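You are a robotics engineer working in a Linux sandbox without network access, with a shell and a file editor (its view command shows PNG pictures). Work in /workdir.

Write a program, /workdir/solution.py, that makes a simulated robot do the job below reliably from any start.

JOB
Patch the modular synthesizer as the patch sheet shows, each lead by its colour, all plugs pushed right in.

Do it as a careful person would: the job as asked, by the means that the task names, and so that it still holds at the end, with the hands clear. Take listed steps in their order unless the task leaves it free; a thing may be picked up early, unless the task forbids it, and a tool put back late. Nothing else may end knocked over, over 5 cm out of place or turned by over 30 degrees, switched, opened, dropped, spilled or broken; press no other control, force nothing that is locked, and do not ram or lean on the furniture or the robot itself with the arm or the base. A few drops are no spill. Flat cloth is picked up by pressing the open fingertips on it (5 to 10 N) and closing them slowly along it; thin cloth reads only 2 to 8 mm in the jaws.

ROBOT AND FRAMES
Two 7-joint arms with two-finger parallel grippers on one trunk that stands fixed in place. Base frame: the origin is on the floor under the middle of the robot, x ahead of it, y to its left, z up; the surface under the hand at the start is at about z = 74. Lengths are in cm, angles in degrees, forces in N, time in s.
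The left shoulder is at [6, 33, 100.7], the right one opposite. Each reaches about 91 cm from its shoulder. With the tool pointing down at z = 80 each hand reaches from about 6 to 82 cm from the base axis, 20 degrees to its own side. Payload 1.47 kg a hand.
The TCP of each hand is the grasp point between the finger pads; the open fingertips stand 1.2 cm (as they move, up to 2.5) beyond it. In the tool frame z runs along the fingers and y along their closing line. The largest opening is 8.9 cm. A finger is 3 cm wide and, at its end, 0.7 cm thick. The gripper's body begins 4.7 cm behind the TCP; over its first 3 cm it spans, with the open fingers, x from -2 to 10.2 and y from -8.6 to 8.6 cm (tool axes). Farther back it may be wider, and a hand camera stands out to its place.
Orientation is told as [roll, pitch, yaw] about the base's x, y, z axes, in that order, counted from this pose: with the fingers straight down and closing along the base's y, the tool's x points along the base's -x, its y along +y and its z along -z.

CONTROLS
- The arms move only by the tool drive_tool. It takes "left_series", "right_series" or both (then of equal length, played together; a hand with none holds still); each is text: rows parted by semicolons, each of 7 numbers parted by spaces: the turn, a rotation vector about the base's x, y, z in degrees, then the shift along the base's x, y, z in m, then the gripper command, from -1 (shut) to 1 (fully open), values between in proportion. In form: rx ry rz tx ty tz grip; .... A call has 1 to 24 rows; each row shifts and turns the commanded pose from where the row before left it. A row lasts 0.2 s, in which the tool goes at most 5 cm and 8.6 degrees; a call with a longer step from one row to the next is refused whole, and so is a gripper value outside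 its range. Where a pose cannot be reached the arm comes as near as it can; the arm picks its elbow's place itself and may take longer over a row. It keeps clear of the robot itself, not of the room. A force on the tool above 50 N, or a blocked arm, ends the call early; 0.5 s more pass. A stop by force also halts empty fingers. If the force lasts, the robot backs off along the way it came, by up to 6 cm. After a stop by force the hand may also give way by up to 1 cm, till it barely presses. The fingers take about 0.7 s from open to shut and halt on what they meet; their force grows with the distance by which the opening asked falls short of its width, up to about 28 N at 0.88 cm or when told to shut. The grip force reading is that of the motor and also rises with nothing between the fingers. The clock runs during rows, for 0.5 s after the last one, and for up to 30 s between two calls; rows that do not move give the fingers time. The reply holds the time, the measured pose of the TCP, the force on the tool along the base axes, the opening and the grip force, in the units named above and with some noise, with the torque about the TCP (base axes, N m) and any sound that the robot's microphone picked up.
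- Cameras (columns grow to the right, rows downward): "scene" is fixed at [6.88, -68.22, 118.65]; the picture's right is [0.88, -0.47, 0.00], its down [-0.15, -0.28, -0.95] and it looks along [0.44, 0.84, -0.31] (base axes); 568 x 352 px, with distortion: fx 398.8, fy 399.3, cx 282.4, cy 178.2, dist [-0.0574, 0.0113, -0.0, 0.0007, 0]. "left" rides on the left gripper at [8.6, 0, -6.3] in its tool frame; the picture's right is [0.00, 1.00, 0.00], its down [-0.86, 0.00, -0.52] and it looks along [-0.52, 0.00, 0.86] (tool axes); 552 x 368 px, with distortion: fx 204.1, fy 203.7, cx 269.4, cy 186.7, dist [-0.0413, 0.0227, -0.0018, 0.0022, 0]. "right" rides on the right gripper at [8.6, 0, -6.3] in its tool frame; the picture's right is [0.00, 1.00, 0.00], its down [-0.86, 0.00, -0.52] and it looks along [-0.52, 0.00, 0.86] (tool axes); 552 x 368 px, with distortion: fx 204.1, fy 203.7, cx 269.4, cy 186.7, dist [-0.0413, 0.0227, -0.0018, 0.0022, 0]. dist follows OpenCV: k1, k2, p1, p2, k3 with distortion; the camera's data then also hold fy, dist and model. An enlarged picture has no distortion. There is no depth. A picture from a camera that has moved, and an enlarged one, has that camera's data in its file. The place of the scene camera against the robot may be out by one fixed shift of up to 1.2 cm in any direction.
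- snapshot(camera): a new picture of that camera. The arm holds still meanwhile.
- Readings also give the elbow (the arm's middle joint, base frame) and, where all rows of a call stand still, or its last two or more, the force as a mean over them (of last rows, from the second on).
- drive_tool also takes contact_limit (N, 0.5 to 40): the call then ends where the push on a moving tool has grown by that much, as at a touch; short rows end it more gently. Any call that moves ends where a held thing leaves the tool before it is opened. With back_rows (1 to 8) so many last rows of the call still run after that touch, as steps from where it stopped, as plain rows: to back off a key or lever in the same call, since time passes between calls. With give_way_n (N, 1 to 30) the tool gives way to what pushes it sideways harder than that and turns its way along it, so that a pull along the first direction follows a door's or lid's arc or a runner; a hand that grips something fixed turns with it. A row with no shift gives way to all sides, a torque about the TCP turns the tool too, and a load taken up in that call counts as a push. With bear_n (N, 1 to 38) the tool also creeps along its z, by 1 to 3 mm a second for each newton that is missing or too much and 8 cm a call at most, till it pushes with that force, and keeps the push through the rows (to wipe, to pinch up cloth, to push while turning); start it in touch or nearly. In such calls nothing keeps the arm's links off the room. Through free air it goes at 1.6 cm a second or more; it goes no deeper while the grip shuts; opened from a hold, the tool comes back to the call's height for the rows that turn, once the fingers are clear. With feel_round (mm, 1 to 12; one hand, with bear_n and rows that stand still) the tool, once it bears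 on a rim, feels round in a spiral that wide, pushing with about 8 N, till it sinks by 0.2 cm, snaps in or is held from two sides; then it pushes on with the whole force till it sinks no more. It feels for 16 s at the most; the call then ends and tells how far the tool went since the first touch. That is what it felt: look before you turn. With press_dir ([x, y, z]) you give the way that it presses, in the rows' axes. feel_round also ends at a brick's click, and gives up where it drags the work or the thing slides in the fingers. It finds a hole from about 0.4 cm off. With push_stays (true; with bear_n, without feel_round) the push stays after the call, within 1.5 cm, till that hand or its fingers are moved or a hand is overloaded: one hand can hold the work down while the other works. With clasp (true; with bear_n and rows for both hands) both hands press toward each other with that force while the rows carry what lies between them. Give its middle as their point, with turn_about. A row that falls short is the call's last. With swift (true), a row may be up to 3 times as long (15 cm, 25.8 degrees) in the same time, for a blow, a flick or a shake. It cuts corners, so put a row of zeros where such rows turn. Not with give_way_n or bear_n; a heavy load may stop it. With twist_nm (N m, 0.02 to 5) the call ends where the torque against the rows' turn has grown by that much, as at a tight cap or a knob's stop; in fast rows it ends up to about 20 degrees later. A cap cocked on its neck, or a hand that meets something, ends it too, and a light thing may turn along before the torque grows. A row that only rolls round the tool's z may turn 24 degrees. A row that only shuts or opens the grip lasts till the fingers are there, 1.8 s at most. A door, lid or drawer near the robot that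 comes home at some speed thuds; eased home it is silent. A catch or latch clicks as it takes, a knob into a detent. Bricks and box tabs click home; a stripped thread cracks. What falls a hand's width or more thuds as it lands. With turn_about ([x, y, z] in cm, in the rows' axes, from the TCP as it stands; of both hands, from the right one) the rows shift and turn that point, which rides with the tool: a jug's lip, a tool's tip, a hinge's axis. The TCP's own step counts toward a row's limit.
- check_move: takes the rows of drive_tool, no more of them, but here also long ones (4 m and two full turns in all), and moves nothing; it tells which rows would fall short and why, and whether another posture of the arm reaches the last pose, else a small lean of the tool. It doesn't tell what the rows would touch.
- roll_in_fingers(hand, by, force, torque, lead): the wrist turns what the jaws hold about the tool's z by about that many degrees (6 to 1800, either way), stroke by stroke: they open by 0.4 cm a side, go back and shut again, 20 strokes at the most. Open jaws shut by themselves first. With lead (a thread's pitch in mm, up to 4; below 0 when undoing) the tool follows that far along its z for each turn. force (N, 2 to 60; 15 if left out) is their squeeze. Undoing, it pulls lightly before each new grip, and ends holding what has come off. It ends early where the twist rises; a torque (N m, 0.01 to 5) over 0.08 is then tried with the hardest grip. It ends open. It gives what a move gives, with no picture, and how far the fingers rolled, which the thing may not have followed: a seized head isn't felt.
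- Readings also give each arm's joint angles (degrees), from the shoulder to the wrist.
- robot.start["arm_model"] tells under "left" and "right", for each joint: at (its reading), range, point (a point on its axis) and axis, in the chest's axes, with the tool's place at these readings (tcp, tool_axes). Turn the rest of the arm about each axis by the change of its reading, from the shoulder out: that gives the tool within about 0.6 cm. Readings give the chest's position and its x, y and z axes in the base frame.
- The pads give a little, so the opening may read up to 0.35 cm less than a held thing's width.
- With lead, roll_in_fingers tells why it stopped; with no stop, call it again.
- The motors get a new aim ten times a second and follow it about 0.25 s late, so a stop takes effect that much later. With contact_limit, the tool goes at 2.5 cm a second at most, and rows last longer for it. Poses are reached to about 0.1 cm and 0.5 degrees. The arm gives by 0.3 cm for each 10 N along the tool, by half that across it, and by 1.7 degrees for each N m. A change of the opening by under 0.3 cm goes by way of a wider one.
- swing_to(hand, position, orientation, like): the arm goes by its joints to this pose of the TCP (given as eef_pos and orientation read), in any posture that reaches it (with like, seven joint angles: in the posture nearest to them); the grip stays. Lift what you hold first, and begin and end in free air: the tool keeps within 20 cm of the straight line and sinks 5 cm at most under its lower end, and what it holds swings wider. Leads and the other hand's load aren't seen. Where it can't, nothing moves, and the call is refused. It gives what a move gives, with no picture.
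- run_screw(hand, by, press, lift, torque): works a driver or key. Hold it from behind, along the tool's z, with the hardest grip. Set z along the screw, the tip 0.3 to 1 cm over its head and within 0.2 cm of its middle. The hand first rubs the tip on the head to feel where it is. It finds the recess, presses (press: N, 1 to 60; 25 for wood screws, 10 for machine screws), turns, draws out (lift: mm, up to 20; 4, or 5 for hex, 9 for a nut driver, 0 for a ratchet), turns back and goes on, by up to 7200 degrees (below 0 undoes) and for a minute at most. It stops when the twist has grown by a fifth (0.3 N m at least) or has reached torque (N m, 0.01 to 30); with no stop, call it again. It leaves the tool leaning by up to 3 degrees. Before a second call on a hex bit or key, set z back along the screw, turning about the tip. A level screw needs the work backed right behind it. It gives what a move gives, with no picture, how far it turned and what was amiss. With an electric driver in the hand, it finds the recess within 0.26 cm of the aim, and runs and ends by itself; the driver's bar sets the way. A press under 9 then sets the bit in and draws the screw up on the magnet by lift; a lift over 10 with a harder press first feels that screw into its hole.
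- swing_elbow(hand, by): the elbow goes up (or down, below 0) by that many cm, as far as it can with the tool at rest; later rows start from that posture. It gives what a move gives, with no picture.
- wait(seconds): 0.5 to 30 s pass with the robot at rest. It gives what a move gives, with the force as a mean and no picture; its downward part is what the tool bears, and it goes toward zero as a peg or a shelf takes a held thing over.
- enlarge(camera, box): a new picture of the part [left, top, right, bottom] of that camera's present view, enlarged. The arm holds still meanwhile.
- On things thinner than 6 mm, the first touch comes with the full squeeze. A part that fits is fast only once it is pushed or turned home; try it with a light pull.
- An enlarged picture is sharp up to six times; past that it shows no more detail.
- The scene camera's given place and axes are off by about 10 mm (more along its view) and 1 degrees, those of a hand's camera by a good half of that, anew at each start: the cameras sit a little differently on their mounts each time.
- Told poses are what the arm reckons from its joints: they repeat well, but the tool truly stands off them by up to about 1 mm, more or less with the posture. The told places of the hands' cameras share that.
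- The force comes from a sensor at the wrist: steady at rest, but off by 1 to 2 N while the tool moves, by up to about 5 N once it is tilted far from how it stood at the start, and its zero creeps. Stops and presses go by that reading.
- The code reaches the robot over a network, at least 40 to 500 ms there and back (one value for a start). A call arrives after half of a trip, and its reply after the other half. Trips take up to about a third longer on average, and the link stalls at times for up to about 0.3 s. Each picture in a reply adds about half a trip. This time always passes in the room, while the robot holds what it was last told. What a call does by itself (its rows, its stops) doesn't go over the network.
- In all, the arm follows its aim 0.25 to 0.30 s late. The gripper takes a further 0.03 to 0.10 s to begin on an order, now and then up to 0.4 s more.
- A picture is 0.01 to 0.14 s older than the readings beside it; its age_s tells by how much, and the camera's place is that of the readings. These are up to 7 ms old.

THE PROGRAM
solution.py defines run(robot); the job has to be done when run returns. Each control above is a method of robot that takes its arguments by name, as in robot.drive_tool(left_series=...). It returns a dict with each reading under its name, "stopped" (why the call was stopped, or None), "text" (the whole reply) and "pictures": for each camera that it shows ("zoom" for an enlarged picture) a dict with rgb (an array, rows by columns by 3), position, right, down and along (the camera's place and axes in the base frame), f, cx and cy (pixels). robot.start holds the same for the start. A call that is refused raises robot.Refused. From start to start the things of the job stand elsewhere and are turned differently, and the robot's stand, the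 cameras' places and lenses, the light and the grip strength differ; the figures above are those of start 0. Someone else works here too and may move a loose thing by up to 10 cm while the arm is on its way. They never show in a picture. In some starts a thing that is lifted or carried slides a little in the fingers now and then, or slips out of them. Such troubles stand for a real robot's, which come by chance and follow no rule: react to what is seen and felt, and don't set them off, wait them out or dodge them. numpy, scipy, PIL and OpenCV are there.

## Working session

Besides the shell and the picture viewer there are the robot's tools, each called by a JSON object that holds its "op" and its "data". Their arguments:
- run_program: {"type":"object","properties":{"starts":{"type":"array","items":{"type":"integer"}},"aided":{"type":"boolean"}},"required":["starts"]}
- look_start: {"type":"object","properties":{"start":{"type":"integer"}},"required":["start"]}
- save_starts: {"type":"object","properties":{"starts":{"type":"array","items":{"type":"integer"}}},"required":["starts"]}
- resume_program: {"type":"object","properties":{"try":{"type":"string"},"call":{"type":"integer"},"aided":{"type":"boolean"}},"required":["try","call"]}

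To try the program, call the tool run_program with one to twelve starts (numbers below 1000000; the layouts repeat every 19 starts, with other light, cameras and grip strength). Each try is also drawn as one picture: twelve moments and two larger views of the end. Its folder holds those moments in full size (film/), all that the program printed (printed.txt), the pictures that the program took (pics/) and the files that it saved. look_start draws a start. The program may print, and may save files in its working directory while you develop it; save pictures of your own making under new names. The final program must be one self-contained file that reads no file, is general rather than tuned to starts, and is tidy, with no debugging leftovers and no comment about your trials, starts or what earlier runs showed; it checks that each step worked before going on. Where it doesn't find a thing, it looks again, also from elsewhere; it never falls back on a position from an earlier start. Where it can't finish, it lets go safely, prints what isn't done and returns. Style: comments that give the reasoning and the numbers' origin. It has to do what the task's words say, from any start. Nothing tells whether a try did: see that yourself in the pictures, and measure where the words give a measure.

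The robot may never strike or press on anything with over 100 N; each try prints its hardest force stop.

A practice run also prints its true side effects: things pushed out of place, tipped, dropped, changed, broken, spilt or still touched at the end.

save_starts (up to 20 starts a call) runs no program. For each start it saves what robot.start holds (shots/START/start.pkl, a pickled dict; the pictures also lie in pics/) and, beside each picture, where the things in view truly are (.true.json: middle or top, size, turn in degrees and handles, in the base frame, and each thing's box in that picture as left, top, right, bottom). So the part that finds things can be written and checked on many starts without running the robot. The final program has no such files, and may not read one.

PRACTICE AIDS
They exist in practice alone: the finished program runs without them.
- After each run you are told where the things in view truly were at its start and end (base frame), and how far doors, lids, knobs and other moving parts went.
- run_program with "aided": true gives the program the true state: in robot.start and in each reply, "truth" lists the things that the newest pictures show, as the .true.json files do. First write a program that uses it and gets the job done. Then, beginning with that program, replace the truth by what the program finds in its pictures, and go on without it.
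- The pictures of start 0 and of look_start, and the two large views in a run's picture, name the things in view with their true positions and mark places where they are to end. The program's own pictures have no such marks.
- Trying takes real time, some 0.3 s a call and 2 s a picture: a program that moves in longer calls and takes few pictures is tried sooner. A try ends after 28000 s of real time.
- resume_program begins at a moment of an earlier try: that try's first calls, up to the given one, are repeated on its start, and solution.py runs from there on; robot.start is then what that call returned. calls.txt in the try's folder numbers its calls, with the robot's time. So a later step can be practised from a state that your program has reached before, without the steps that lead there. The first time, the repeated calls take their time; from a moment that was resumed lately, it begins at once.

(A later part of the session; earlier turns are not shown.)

View /workdir/runs/041_start337/film.png

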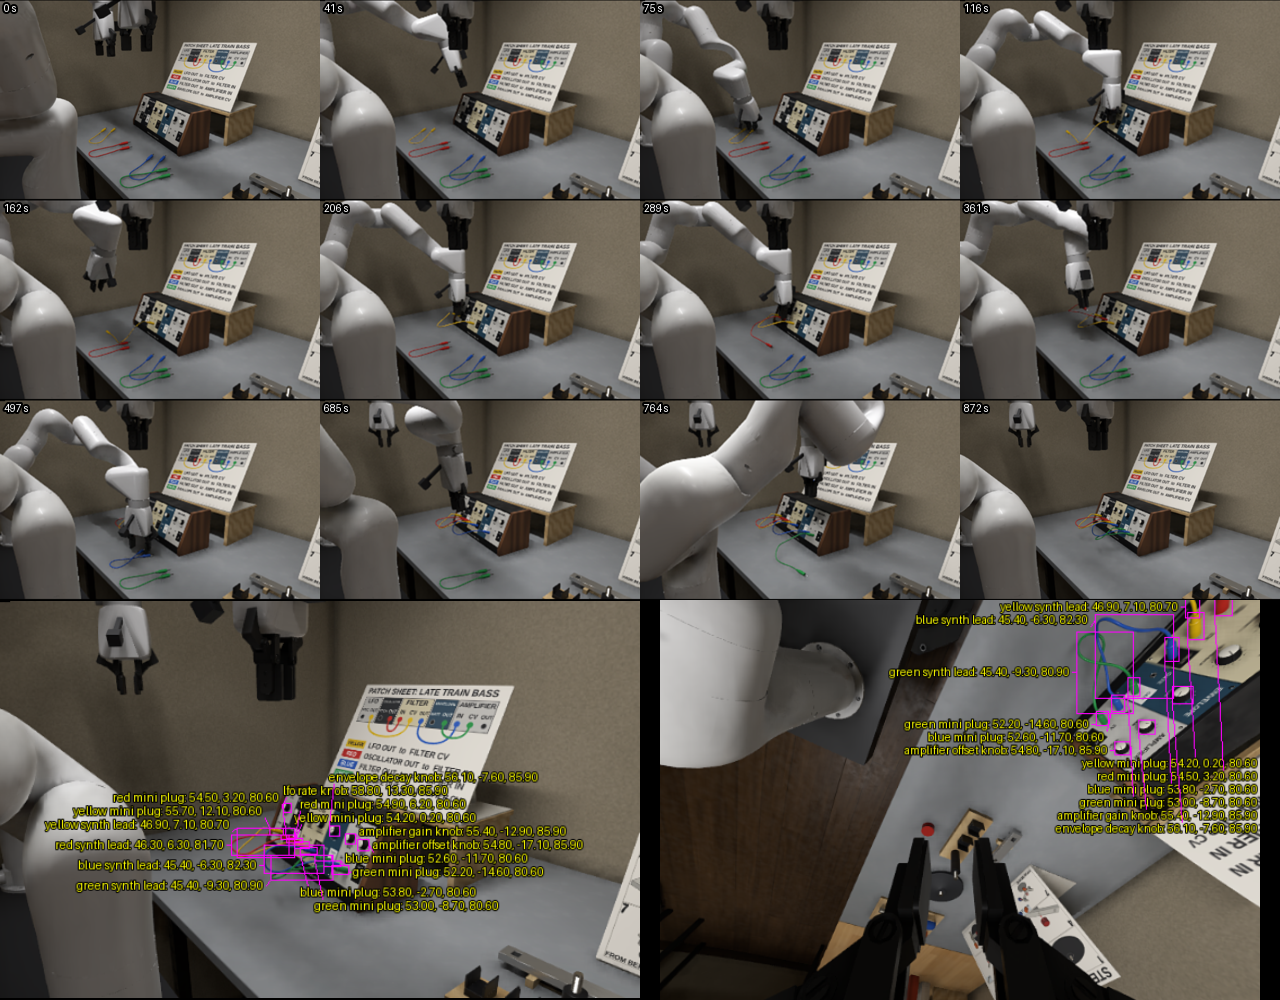

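View /workdir/runs/041_start330/film.png

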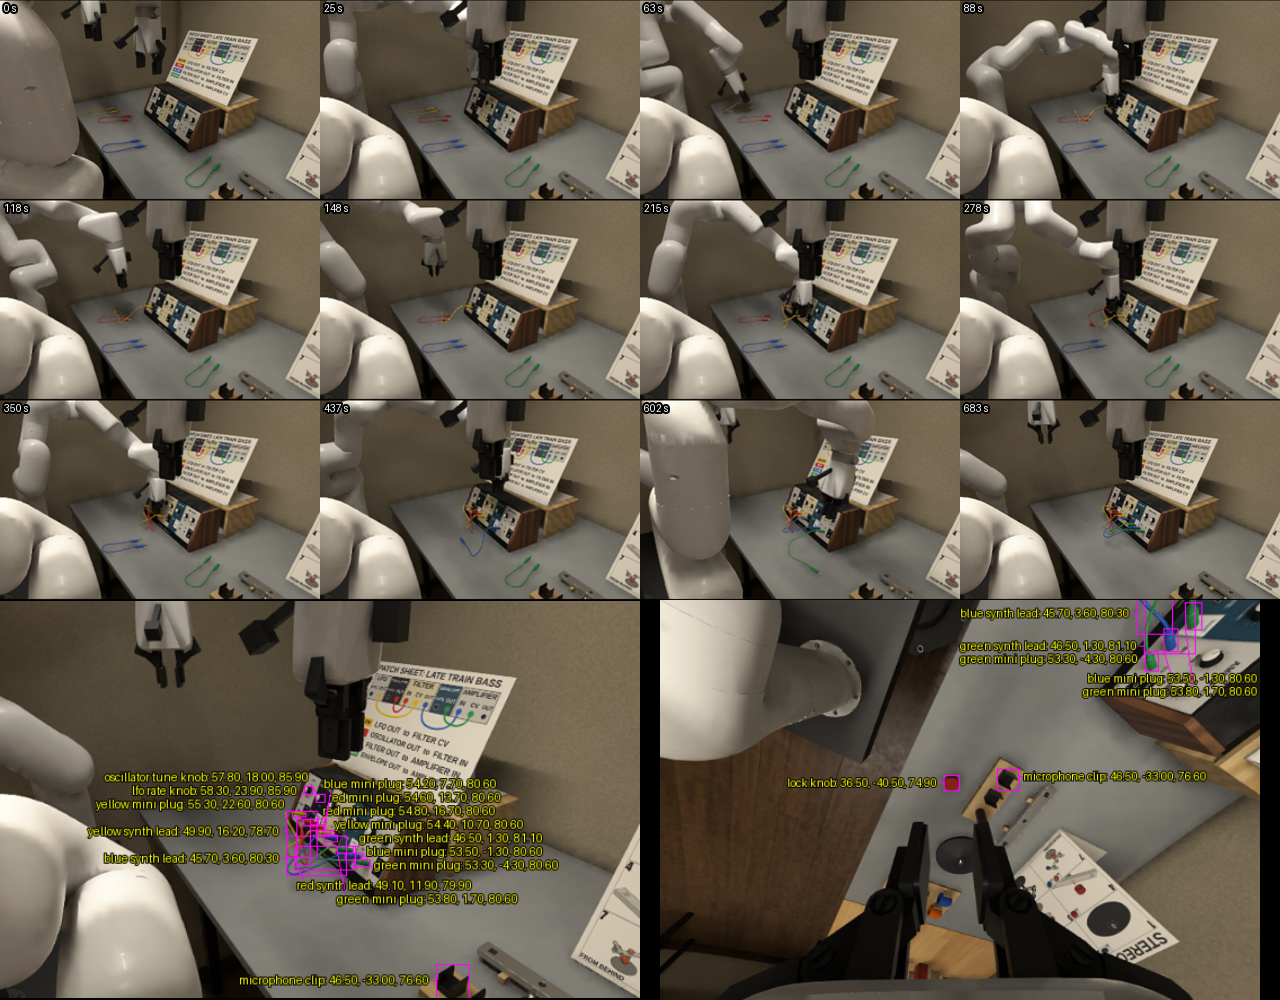

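```bash
cd /workdir && sed -n 1,520p solution.py
```

```text
"""Patch the modular synthesizer as its patch sheet shows.

Lengths are in cm, angles in degrees, forces in N; positions are in the base frame.
"""
from collections import Counter
from functools import partial
from itertools import islice

import cv2
import numpy as np
from scipy.ndimage import gaussian_filter1d, map_coordinates
from scipy.optimize import least_squares
from scipy.spatial import ConvexHull
from scipy.spatial.distance import cdist
from scipy.spatial.transform import Rotation

TABLE = 74.0            # from the job's description; every grasp also feels for it
UP = np.array([0.0, 0.0, 1.0])

# The synthesizer, as measured in calibrated pictures. Panel coordinates are
# (s, u, n): to the viewer's right, up the slope, out of the panel; their origin
# is the middle of the row of jacks.
TILT = 24.0             # the panel leans back by this, so the jacks point this far down
JACK_Z = TABLE + 6.11
JACKS = (np.arange(12) - 5.5) * 3.0
PANEL_BOTTOM, PANEL_TOP = -3.03, 9.82
LABEL_HALF, LABEL_BOTTOM, LABEL_TOP = 1.3, -1.15, 2.45     # the patch round each OUT jack
MODULES = ((-18, -12, (200, 200, 200)), (-12, -6, (35, 35, 40)), (-6, 3, (215, 205, 160)),
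           (3, 9, (40, 85, 110)), (9, 18, (205, 205, 205)))  # from, to, colour
CASE_HALF, CASE_FRONT, CASE_BACK, CASE_TOP = 19.8, 2.3, 14.5, TABLE + 16.2
KNOB_U, KNOB_RADIUS, KNOB_HEIGHT = 6.0, 1.0, 1.6

# A plug, as distances behind the tip of its pin, and its radii.
PIN, SHOULDER, TAIL = 1.4, 4.2, 5.25
BODY_R, NECK_R, TAIL_R, CABLE_R = 0.535, 0.39, 0.29, 0.18

# The hand, in its tool frame.
CAMERA = np.array([8.6, 0.0, -6.3])
HEEL = np.array([1.5, 0.0, 2.49])     # the nearly shut fingertips' corner on the camera's side
FULL_OPENING = 8.89

COLOURS = ("yellow", "red", "blue", "green")


def unit(v):
    return v / np.linalg.norm(v, axis=-1, keepdims=True)


def turn(vector):
    """Rotation matrix of a rotation vector in degrees."""
    return cv2.Rodrigues(np.radians(np.asarray(vector, float)))[0]


def turn_between(a, b):
    """Rotation vector in degrees that takes the orientation a to b."""
    return Rotation.from_matrix(b @ a.T).as_rotvec(degrees=True)


def direction(yaw, dip=0.0):
    """Unit vector with that heading, pointing `dip` below the horizontal."""
    yaw, dip = np.broadcast_arrays(np.radians(yaw), np.radians(dip))
    return np.stack([np.cos(yaw) * np.cos(dip), np.sin(yaw) * np.cos(dip), -np.sin(dip)], -1)


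def heading(v):
    return np.degrees(np.arctan2(v[1], v[0]))


def wrapped(angle):
    return (angle + 180) % 360 - 180


FINGERS_DOWN = np.diag([-1.0, 1.0, -1.0])


def attitude(yaw, lean):
    """Tool axes with the fingertips swung forward by `lean`, the camera behind them."""
    return turn([0, 0, yaw]) @ turn([0, -lean, 0]) @ FINGERS_DOWN


class Board:
    """An upright plane that leans back: the panel or the sheet."""

    def __init__(self, origin, yaw, tilt, roll=0.0):
        self.origin, self.yaw, self.tilt = np.array(origin, float), yaw, tilt
        self.ahead = direction(yaw)
        normal, right = -direction(yaw, tilt), direction(yaw - 90)
        self.axes = np.array([right, np.cross(normal, right), normal]) @ turn(normal * roll).T
        self.right, self.normal = self.axes[0], self.axes[2]

    def at(self, s, u=0.0, n=0.0):
        return self.origin + np.stack(np.broadcast_arrays(s, u, n), -1) @ self.axes

    def local(self, points):
        return (points - self.origin) @ self.axes.T

    def over_table(self, s, out, height=0.0):
        """The point `out` in front of the origin and `height` over the table."""
        return np.r_[(self.origin + s * self.right - out * self.ahead)[:2], TABLE + height]

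    def out(self, points):
        return (self.origin - points) @ self.ahead


class View:
    """A picture and its camera's pose. `mount` corrects the told pose: a shift and a
    rotation vector, both in the camera's own axes."""

    def __init__(self, picture, mount=np.zeros(6)):
        self.picture, self.rgb, self.f = picture, picture["rgb"], picture["f"]
        told = np.array([picture["right"], picture["down"], picture["along"]], float)
        self.eye = np.asarray(picture["position"], float) + mount[:3] @ told
        self.axes = turn(mount[3:]) @ told

    def project(self, points):
        p, q = self.picture, (points - self.eye) @ self.axes.T
        depth = np.maximum(q[..., 2], 1e-3)
        x, y = q[..., 0] / depth, q[..., 1] / depth
        if "dist" in p:
            k1, k2, p1, p2, k3 = p["dist"]
            r2 = np.minimum(x * x + y * y, 4.0)     # the model only holds inside the picture
            radial = 1 + r2 * (k1 + r2 * (k2 + r2 * k3))
            x, y = (x * radial + 2 * p1 * x * y + p2 * (r2 + 2 * x * x),
                    y * radial + p1 * (r2 + 2 * y * y) + 2 * p2 * x * y)
        return np.stack([p["f"] * x + p["cx"], p.get("fy", p["f"]) * y + p["cy"]], -1)

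    def inside(self, pixels):
        rows, columns = self.rgb.shape[:2]
        return ((pixels >= 0) & (pixels <= [columns - 1, rows - 1])).all(-1)

    def resample(self, image, grid):
        """The image as it falls on a 2-D grid of points; zero outside the picture."""
        pixels = np.clip(self.project(grid), -9, 9999).astype(np.float32)
        return cv2.remap(image, pixels[..., 0], pixels[..., 1], cv2.INTER_LINEAR)


# ---------------------------------------------------------------------------- edges

class Edges:
    """Where a model's edges really are in a picture.

    Each edge is a point with a tangent and a direction toward its inner side. The
    image (one or several channels) is searched across it for the steepest change, with
    `falling` only for one that falls from the inner side outward. `reach` is how far
    to search and `span` how far to average along the edge, in cm at the edge's distance.
    """

    def __init__(self, view, image, points, tangents, inward, reach, span, falling=True):
        pixels = view.project(points)
        along = unit(view.project(points + 0.01 * tangents) - pixels + 1e-9)
        normal = along[:, ::-1] * [1, -1]
        normal *= -np.sign(((view.project(points + 0.01 * inward) - pixels) * normal).sum(1))[:, None]
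        scale = view.f / np.maximum((points - view.eye) @ view.axes[2], 1.0)
        across, beside = np.linspace(-reach, reach, 41), np.linspace(-span, span, 5)
        grid = pixels[:, None, None] + scale[:, None, None, None] * (
            normal[:, None, None] * across[:, None, None] + along[:, None, None] * beside[:, None])
        profile = np.stack([map_coordinates(channel, [grid[..., 1], grid[..., 0]], order=1).mean(2)
                            for channel in np.moveaxis(np.atleast_3d(image), 2, 0)], -1)
        slope = gaussian_filter1d(profile, 2.0, axis=1, order=1, mode="nearest")
        slope = -slope[..., 0] if falling else np.linalg.norm(slope, axis=-1)
        rows, peak = np.arange(len(points)), slope[:, 2:-2].argmax(1) + 2
        a, b, c = (slope[rows, peak + k] for k in (-1, 0, 1))
        shift = np.clip(0.5 * (a - c) / np.minimum(a - 2 * b + c, -1e-9), -1, 1)
        offset = across[peak] + shift * (across[1] - across[0])
        self.inner = profile[rows, np.maximum(peak - 8, 0)]
        self.outer = profile[rows, np.minimum(peak + 8, 40)]
        self.in_view = view.inside(grid).all((1, 2))
        self.ok = self.in_view & (peak > 2) & (peak < 38)
        self.seen = pixels + normal * (offset * scale)[:, None]
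        self.gauge = normal / scale[:, None]

    def misses(self, view, points):
        """By how many cm the points miss the edges that were found."""
        return ((view.project(points) - self.seen) * self.gauge).sum(1)[self.ok]


# ---------------------------------------------------------------------------- panel

def panel_marks():
    """Short pieces of the panel's light/dark borders, as rows of (s, u), the tangent,
    and the direction to the light side. Modules are 0.04 narrower a side than their slots."""
    marks = []
    for left, right in ((-18, -12), (-6, 3), (9, 18)):
        for u in (-2.0, 3.3, 4.3, 8.2, 9.2):
            marks += [(left + 0.04, u, 0, 1, 1, 0), (right - 0.04, u, 0, 1, -1, 0)]
        marks += [(left + 0.04, u, 0, 1, 1, 0) for u in (-0.5, 0.7, 1.9)]
        for s in np.arange(left + 0.75, right, 1.5):
            marks += [(s, PANEL_BOTTOM, 1, 0, 0, 1), (s, PANEL_TOP, 1, 0, 0, -1)]
    for _, right, colour in MODULES:
        s, light = right - 1.5, 1 if colour[0] < 128 else -1
        marks += [(s - LABEL_HALF, u, 0, 1, light, 0) for u in (-0.5, 0.7, 1.9)]
        for side in (-0.7, 0.7):
            marks += [(s + side, LABEL_BOTTOM, 1, 0, 0, light), (s + side, LABEL_TOP, 1, 0, 0, -light)]
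    return np.array(marks, float)


MARKS = panel_marks()


def mark_points(panel):
    return panel.at(MARKS[:, 0], MARKS[:, 1])


def panel_edges(view, panel, reach):
    # Blur mixes light, not grey levels: with the gamma undone, it does not shift an edge.
    light = ((view.rgb / 255.0) ** 2.2).mean(2)
    edges = Edges(view, light, mark_points(panel), MARKS[:, 2:4] @ panel.axes[:2],
                  MARKS[:, 4:6] @ panel.axes[:2], reach, 0.3)
    edges.ok &= edges.inner[:, 0] > 2.0 * edges.outer[:, 0] + 0.002
    return edges


def fit_panel(view, panel, reaches=(1.2, 0.7, 0.35)):
    """The panel's pose in this one view, starting from `panel`; None if it is not there."""
    start = np.r_[panel.origin, panel.yaw, TILT, 0.0]
    slack = np.array([2.0, 2.0, 1.0, 3.0, 0.7, 0.7])       # it stands level on the table
    x = start
    for reach in reaches:
        edges = panel_edges(view, Board(x[:3], *x[3:]), reach)
        if edges.ok.sum() < 12:
            return None

        def errors(x):
            return np.r_[edges.misses(view, mark_points(Board(x[:3], *x[3:]))),
                         0.05 * (x - start) / slack]

        x = least_squares(errors, x, loss="cauchy", f_scale=reach / 6).x
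    good = np.abs(errors(x)[:-6]) < 0.08
    upright = MARKS[edges.ok, 3] == 1
    if min(good[upright].sum(), good[~upright].sum()) < 6 or good.sum() < 0.4 * edges.in_view.sum():
        return None
    return Board(x[:3], *x[3:])


def fit_mount(pictures, panel):
    """How a hand's camera really sits, from pictures of the panel at different yaws and
    leans: only the right mount puts the panel in the same place in all of them.
    Returns the mount and the panel, or None."""
    found = [(p, fit_panel(View(p), panel, (2.0, 1.2, 0.7, 0.35))) for p in pictures]
    found = [(p, panel_edges(View(p), board, 0.3)) for p, board in found if board is not None]
    if len(found) < 3:
        return None

    def errors(x):
        mount, points, slips = x[:6], mark_points(Board(x[6:9], x[9], TILT)), x[10:].reshape(-1, 6)
        misses = [e.misses(View(p, mount + slip), points) / 0.03 for (p, e), slip in zip(found, slips)]
        # Spreads from the robot's description: the mount, and each single told pose.
        return np.concatenate(misses + [mount / 1.0, (slips / np.repeat([0.04, 0.1], 3)).ravel(),
                                        [(x[8] - JACK_Z) / 0.03]])

    x = np.r_[np.zeros(6), panel.origin, panel.yaw, np.zeros(6 * len(found))]
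    x = least_squares(errors, x).x
    x = least_squares(errors, x, loss="soft_l1", f_scale=2.0).x
    return x[:6], Board(x[6:9], x[9], TILT)


def painted(patches, box, cell):
    """A template of coloured rectangles (from s, to s, from u, to u, colour) on black."""
    s, u = np.meshgrid(np.arange(box[0], box[1] + cell / 2, cell / 4),
                       np.arange(box[3], box[2] - cell / 2, -cell / 4))
    image = np.full(s.shape + (3,), 25, np.float32)
    for s0, s1, u0, u1, colour in patches:
        image[(s >= s0) & (s < s1) & (u >= u0) & (u < u1)] = colour
    return np.ascontiguousarray(cv2.GaussianBlur(image, (0, 0), 2.5)[::4, ::4])


def match_board(view, patches, box, cell, planes, half_s, half_u):
    """Lay the picture on each of the planes and slide the template over it.
    Returns the best correlation and the board that gave it."""
    template = painted(patches, box, cell)
    s = np.arange(box[0] - half_s, box[1] + half_s, cell)
    u = np.arange(box[3] + half_u, box[2] - half_u, -cell)
    image, best = view.rgb.astype(np.float32), (-1.0, None)
    for plane in planes:
        flat = view.resample(image, plane.at(*np.meshgrid(s, u)))
        scores = cv2.matchTemplate(flat + 1e-2 * (s % 1)[:, None].astype(np.float32), template,
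                                   cv2.TM_CCOEFF_NORMED)
        _, score, _, (column, row) = cv2.minMaxLoc(scores)
        if score > best[0]:
            best = (score, Board(plane.at(s[column] - box[0], u[row] - box[3]), plane.yaw, plane.tilt))
    return best


def search_panel(view):
    """Look for the panel anywhere on the table ahead: (correlation, board)."""
    patches = [(a, b, PANEL_BOTTOM, PANEL_TOP, colour) for a, b, colour in MODULES]
    patches += [(b - 1.5 - LABEL_HALF, b - 1.5 + LABEL_HALF, LABEL_BOTTOM, LABEL_TOP,
                 (230,) * 3 if colour[0] < 128 else (30,) * 3) for _, b, colour in MODULES]
    box = (-18.5, 18.5, -4.5, 10.5)
    planes = [Board([x, 0, JACK_Z], yaw, TILT) for x in np.arange(35, 82, 1.5) for yaw in range(-24, 25, 4)]
    _, rough = match_board(view, patches, box, 0.75, planes, 36, 1.5)
    planes = [Board([*(rough.origin + d * rough.ahead)[:2], JACK_Z], rough.yaw + a, TILT)
              for d in np.arange(-3, 3.1, 0.5) for a in range(-3, 4)]
    return match_board(view, patches, box, 0.4, planes, 2, 1.2)


def locate_panel(view):
    score, board = search_panel(view)
    return fit_panel(view, board) if score > 0.5 else None


# ---------------------------------------------------------------------------- sheet and wall

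def tint(rgb, colour):
    """How clearly each pixel has a lead's colour, from 0 to 1. The lower bounds lie above
    what wood, the wall and the cream and teal modules give, the upper below the leads."""
    r, g, b = np.moveaxis(np.asarray(rgb, np.float32), -1, 0)
    excess, low, high = {"yellow": (np.minimum(g, 2.5 * g - r) - b - 2 * np.maximum(g - r, 0), 0.25, 0.55),
                         "red": (r - np.maximum(g, b), 0.3, 0.65),
                         "blue": (b - np.maximum(r, g), 0.12, 0.42),
                         "green": (g - np.maximum(r, b), 0.08, 0.38)}[colour]
    share = excess / (np.maximum(np.maximum(r, g), b) + 10)      # + 10 keeps dark grain out
    return np.clip((share - low) / (high - low), 0, 1)


# The sheet is A3 and leans back by 30 degrees on a riser behind the synthesizer. It draws
# the panel 1.08 times as wide; its origin is the middle of the drawn row of jacks.
SHEET_TILT, SHEET_SCALE, SHEET_Z = 30.0, 1.08, TABLE + 32.4
LEGEND_S, LEGEND_ROWS = (-19.3, -12.6), (-7.7, -10.5, -13.4, -16.2)


def search_sheet(view, panel):
    """Where the sheet stands: (correlation, board). The template has no patch in it."""
    patches = [(-99, 99, -99, 99, (120, 110, 95)), (-21.1, 21.1, -20.7, 9.3, (230, 225, 215)),
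               (-19.3, 18.6, 6.7, 8.3, (150,) * 3)]
    patches += [(SHEET_SCALE * a + 0.15, SHEET_SCALE * b - 0.15, -1.5, 5.7, 0.8 * np.array(colour) + 20)
                for a, b, colour in MODULES]
    patches += [(*LEGEND_S, u - 1, u + 1, (120,) * 3) for u in LEGEND_ROWS]
    box = (-23, 23, -18, 11)
    planes = [Board(panel.over_table(0, -behind, SHEET_Z - TABLE), yaw, SHEET_TILT)
              for behind in range(14, 48, 2) for yaw in range(-16, 17, 4)]
    _, rough = match_board(view, patches, box, 0.8, planes, 20, 8)
    planes = [Board(rough.origin + d * unit(rough.origin - view.eye), rough.yaw + a, SHEET_TILT)
              for d in np.arange(-6, 6.1, 1.0) for a in range(-4, 5)]
    return match_board(view, patches, box, 0.35, planes, 2, 2)


def read_sheet(view, sheet):
    """{colour: its two jacks} in the legend's order, or None unless all of it is legible."""
    def spots(s, u, half_s, half_u):
        return view.resample(view.rgb, sheet.at(*np.meshgrid(s + np.linspace(-half_s, half_s, 7),
                                                             u + np.linspace(-half_u, half_u, 7))))

    paper = np.percentile(spots(0, -5.8, 19, 0.3).reshape(-1, 3), 70, axis=0) + 1.0

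    def colour_at(*where):
        rgb = spots(*where) * (200 / paper)       # takes out the camera's colour cast
        strengths = [np.percentile(tint(rgb, colour), 85) for colour in COLOURS]
        return COLOURS[np.argmax(strengths)] if max(strengths) > 0.6 else None

    dots = [colour_at(SHEET_SCALE * s, 0.0, 0.6, 0.5) for s in JACKS]
    legend = [colour_at(np.mean(LEGEND_S), u, 3.0, 0.7) for u in LEGEND_ROWS]
    patch = {colour: [j for j, dot in enumerate(dots) if dot == colour] for colour in legend if colour}
    complete = len(patch) == len(LEGEND_ROWS) and all(len(jacks) == 2 for jacks in patch.values())
    return patch if complete else None


def find_wall(view, panel):
    """The y at which the grey table meets the beige wall on the left, or None. The wall lies
    beyond the robot's beam, which ends at 45, and unlike a lead it stays warm for 5 cm on end."""
    x, y = panel.origin[0] + np.arange(-16, 2, 0.5), np.arange(39, 90, 0.25)
    grid = np.stack([*np.meshgrid(x, y), np.full((len(y), len(x)), TABLE)], -1)
    pixels, rgb = view.project(grid), view.resample(view.rgb, grid) + 1.0
    clear = view.inside(pixels) & (pixels[..., 1] < view.picture["cy"] + 0.08 * view.f)      # of the fingers
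    seen = clear.sum(1) >= 6
    warmth = np.nanmedian(np.where(clear, np.log(rgb[..., 0] / rgb[..., 2]), np.nan)[seen], axis=1)
    steps = []
    for k in range(20, len(warmth) - 10):       # the step is about 0.28; the narrow test only sharpens its place
        wide, narrow = (np.median(warmth[k:k + n]) - np.median(warmth[k - n:k]) for n in (20, 3))
        steps.append(wide + min(narrow, wide))
    return y[seen][20 + np.argmax(steps)] if steps and max(steps) > 0.2 else None


# ---------------------------------------------------------------------------- plugs

MIDDLE = (PIN + SHOULDER) / 2


class Plug:
    """A plug by the middle of its body and the way its pin points."""

    def __init__(self, middle, yaw, dip, score=1.0):
        self.middle, self.yaw, self.dip, self.score = np.array(middle, float), wrapped(yaw), dip, score
        self.axis = direction(yaw, dip)
        self.tip = self.middle + MIDDLE * self.axis


def resting_height(dip):
    """How high the middle is when the plug lies on the table, on its body or its pin."""
    sine, cosine = np.sin(np.radians(dip)), np.cos(np.radians(dip))
    return TABLE + np.maximum(BODY_R * cosine + (MIDDLE - PIN) * np.abs(sine), 0.175 + MIDDLE * sine)


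def plug_outline():
    """Points of a plug's silhouette, as rows of: distance behind the tip, offset to the side,
    offset along the rim that bulges forward, and the outward normal (side, forward)."""
    rows = []
    for sign in (-1, 1):
        rows += [(d, sign * BODY_R, 0, sign, 0) for d in np.linspace(PIN + 0.2, SHOULDER - 0.2, 7)]
        rows += [(d, sign * np.interp(d, [SHOULDER, TAIL], [NECK_R, TAIL_R]), 0, sign, 0)
                 for d in np.linspace(SHOULDER + 0.35, TAIL - 0.1, 4)]
        rows += [(TAIL + d, sign * CABLE_R, 0, sign, 0) for d in (0.3, 0.6)]
        for angle in np.radians([8, 24, 40]):
            s, c = np.sin(angle), np.cos(angle)
            rows.append((PIN, sign * 0.5 * s, 0.5 * c, sign * 0.4 * s, c))
        rows.append((SHOULDER - 0.05, sign * 0.47, -0.25, sign * 0.6, -0.8))
    return np.array(rows, float)


OUTLINE = plug_outline()


def outline_scores(view, image, middles, axes, margin):
    """For each pose, how much more `image` holds just inside the silhouette than just outside."""
    sight = unit(middles - view.eye)
    side = unit(np.cross(axes, sight))
    forward, rim = np.cross(sight, side), np.cross(side, axes)
    rim *= np.sign((rim * forward).sum(1))[:, None]
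    behind, aside, bulge, normal_side, normal_forward = (c[:, None] for c in OUTLINE.T)
    on_axis = middles[:, None] + (MIDDLE - behind) * axes[:, None]
    points = on_axis + aside * side[:, None] + bulge * rim[:, None]
    normal = normal_side * side[:, None] + normal_forward * forward[:, None]
    depth = np.minimum(margin, np.where(bulge == 0, np.abs(aside), margin))
    return (view.resample(image, points - depth * normal)
            - view.resample(image, points + margin * normal)).mean(1)


def climb(score, x, spread, rounds=12):
    """Cross-entropy search for the peak of score(rows) near x: (place, height)."""
    random, covariance = np.random.default_rng(0), np.diag(np.square(spread, dtype=float))
    for _ in range(rounds):
        rows = random.multivariate_normal(x, covariance, 300, check_valid="ignore")
        best = rows[np.argsort(score(rows))[-30:]]
        covariance = 0.3 * covariance + (best - x).T @ (best - x) / len(best) * 0.7
        x = best.mean(0)
    return x, score(x[None])[0]


def plug_scores(views, images, rows, margin):
    """How well plugs, as rows of (middle, yaw, dip), fit several views. None lies in the
    table; where the views leave it open, one lies flat on it."""
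    over = rows[:, 2] - resting_height(rows[:, 4])
    seen = [outline_scores(view, image, rows[:, :3], direction(rows[:, 3], rows[:, 4]), margin)
            for view, image in zip(views, images)]
    return np.mean(seen, 0) - 0.5 * np.maximum(-over - 0.15, 0) - 0.01 * over - 0.0005 * np.abs(rows[:, 4])


def plugs_at(peaks, strengths, showing, dips):
    """Try a plug at the strongest of the points where a lead looks thick; showing(point)
    gives the views of it and their tints. Returns those that fit, the best first."""
    found, strengths = [], strengths.copy()
    while len(found) < 8 and strengths.any():
        peak = peaks[strengths.argmax()]
        strengths[np.linalg.norm((peaks - peak) * [1, 1, 0.6], axis=1) < 1.3] = 0
        score = partial(plug_scores, *showing(peak), margin=0.25)
        tries = np.array([[*(peak + d * direction(yaw, dip)), yaw, dip] for dip in dips
                          for yaw in range(0, 360, 12) for d in np.arange(-1.2, 1.3, 0.4)])
        tries[:, 2] = np.maximum(tries[:, 2], resting_height(tries[:, 4]))
        row, height = climb(score, tries[score(tries).argmax()], [0.3, 0.3, 0.4, 6, np.ptp(dips) / 10], 8)
        found.append(Plug(row[:3], row[3], row[4], height))
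    kept = []
    for plug in sorted(found, key=lambda p: -p.score):
        # The same plug is found again reversed or shifted along its axis.
        if plug.score > 0.45 and all(np.linalg.norm(np.cross(plug.middle - p.middle, p.axis)) > 0.95
                                     or np.linalg.norm(plug.middle - p.middle) > 3.2 for p in kept):
            kept.append(plug)
    return kept


def glimpse_plugs(view, colour, room):
    """The loose plugs of a colour in one view, roughly: as if they lay on the table."""
    image, panel = tint(view.rgb, colour), room.panel
    for jack in room.seated:        # plugs in their jacks would pass for plugs farther off
        ends = view.project(panel.at(JACKS[jack], 0, np.array([0, TAIL - PIN])))
        width = 1.5 * view.f / np.linalg.norm(panel.at(JACKS[jack]) - view.eye)
        cv2.line(image, *map(tuple, np.clip(ends, -999, 9999).astype(int).tolist()), 0, int(width) + 1)
    x, y = np.meshgrid(np.arange(12, panel.origin[0] + 14, 0.2), np.arange(-55, 66, 0.2))
    grid = np.stack([x, y, np.full(x.shape, TABLE + BODY_R)], -1)
    thick = cv2.GaussianBlur(view.resample(image, grid), (0, 0), 1.8)     # fades a bare cable
    likely = (thick > 0.35) & (cv2.GaussianBlur(thick, (0, 0), 7) < 0.5)  # and drops what is too wide
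    likely &= room.faces(grid).max(-1) > 0
    return plugs_at(grid[likely], thick[likely], lambda point: ([view], [image]), [0])


def fit_plug(views, colour, plug):
    """A plug's full pose from close views."""
    images = [cv2.GaussianBlur(tint(view.rgb, colour), (0, 0), 1.5) for view in views]
    row = np.r_[plug.middle, plug.yaw, plug.dip]
    row, _ = climb(partial(plug_scores, views, images, margin=0.3), row, [0.5, 0.5, 0.5, 7, 10])
    row, height = climb(partial(plug_scores, views, images, margin=0.08), row, [0.15, 0.15, 0.1, 2, 4])
    return Plug(row[:3], row[3], row[4], height)


class Leads:
    """The leads round a point, in space: the cells of a grid that have a lead's colour in
    every view that shows them, and in two at least."""

    def __init__(self, views, centre, room):
        heights = TABLE + np.arange(0.2, 11, 0.3)
        grid = np.meshgrid(centre[0] + np.arange(-17, 13, 0.3), centre[1] + np.arange(-25, 25, 0.3), heights)
        self.views, self.room, self.grid = views, room, np.stack(grid, -1).reshape(-1, len(heights), 3)
        self.sight = unit(centre - np.mean([view.eye for view in views], 0))
        self.shown = np.array([room.shows(view, self.grid) for view in views])
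        self.shown &= self.shown.sum(0) >= 2
        self.cells = {colour: self.find(colour) for colour in COLOURS}

    def sample(self, images, blur):
        """Each view's image at each cell, or NaN where the view doesn't show the cell."""
        values = [view.resample(cv2.GaussianBlur(image, (0, 0), blur), self.grid)
                  for view, image in zip(self.views, images)]
        return np.where(self.shown, values, np.nan)

    def find(self, colour):
        images = [tint(view.rgb, colour) for view in self.views]
        agreed = np.fmin.reduce(self.sample(images, 0.7)) > 0.3
        # Two strands on the table also line up with a ghost over them. So a cell off the
        # table counts only if some view shows colour there that nothing on the table explains.
        flat = agreed & (self.grid[..., 2] < TABLE + 2 * BODY_R)
        for view, image in zip(self.views, images):
            for pixel in view.project(self.grid[flat]).round().astype(int).tolist():
```

```bash
cd /workdir && for d in runs/040_* runs/041_*; do echo "== $d"; cat $d/printed.txt | cut -c1-150; done
```

```text
== runs/040_start301
All plugs are right in.
== runs/040_start304
All plugs are right in.
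== runs/040_start305
Setback: the fingers came down on something.
Setback: the fingers came down on something.
Setback: the fingers came down on something.
Setback: the lead is caught on something.
Setback: stopped in row 8 (right hand): the held thing left the tool; the commanded pose is now the measured one.
All plugs are right in.
== runs/040_start309
Setback: no posture of the arm is clear.
Setback: the fingers missed the red lead.
All plugs are right in.
== runs/040_start310
Setback: the fingers missed the green lead.
Setback: the fingers missed the green lead.
Setback: the lead is caught on something.
Setback: the fingers came down on something.
Setback: the fingers missed the green lead.
All plugs are right in.
== runs/040_start313
All plugs are right in.
== runs/040_start314
Setback: the fingers missed the red lead.
Setback: the arm fell short.
All plugs are right in.
== runs/040_start315
Setback: the fingers came down on something.
Setback: the lead is caught on something.
Setback: stopped in row 3 (right hand): the held thing left the tool; the commanded pose is now the measured one.
All plugs are right in.
== runs/040_start317
All plugs are right in.
== runs/040_start319
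All plugs are right in.
== runs/040_start321
All plugs are right in.
== runs/040_start322
All plugs are right in.
== runs/041_start325
All plugs are right in.
== runs/041_start326
All plugs are right in.
== runs/041_start327
All plugs are right in.
== runs/041_start330
Setback: stopped in row 4 (left hand): the held thing left the tool; the commanded pose is now the measured one.
All plugs are right in.
== runs/041_start331
Setback: the red plug does not lie as it seemed.
All plugs are right in.
== runs/041_start335
Setback: swing_to was refused: it found no way there; nothing moved.
All plugs are right in.
== runs/041_start337
All plugs are right in.
```

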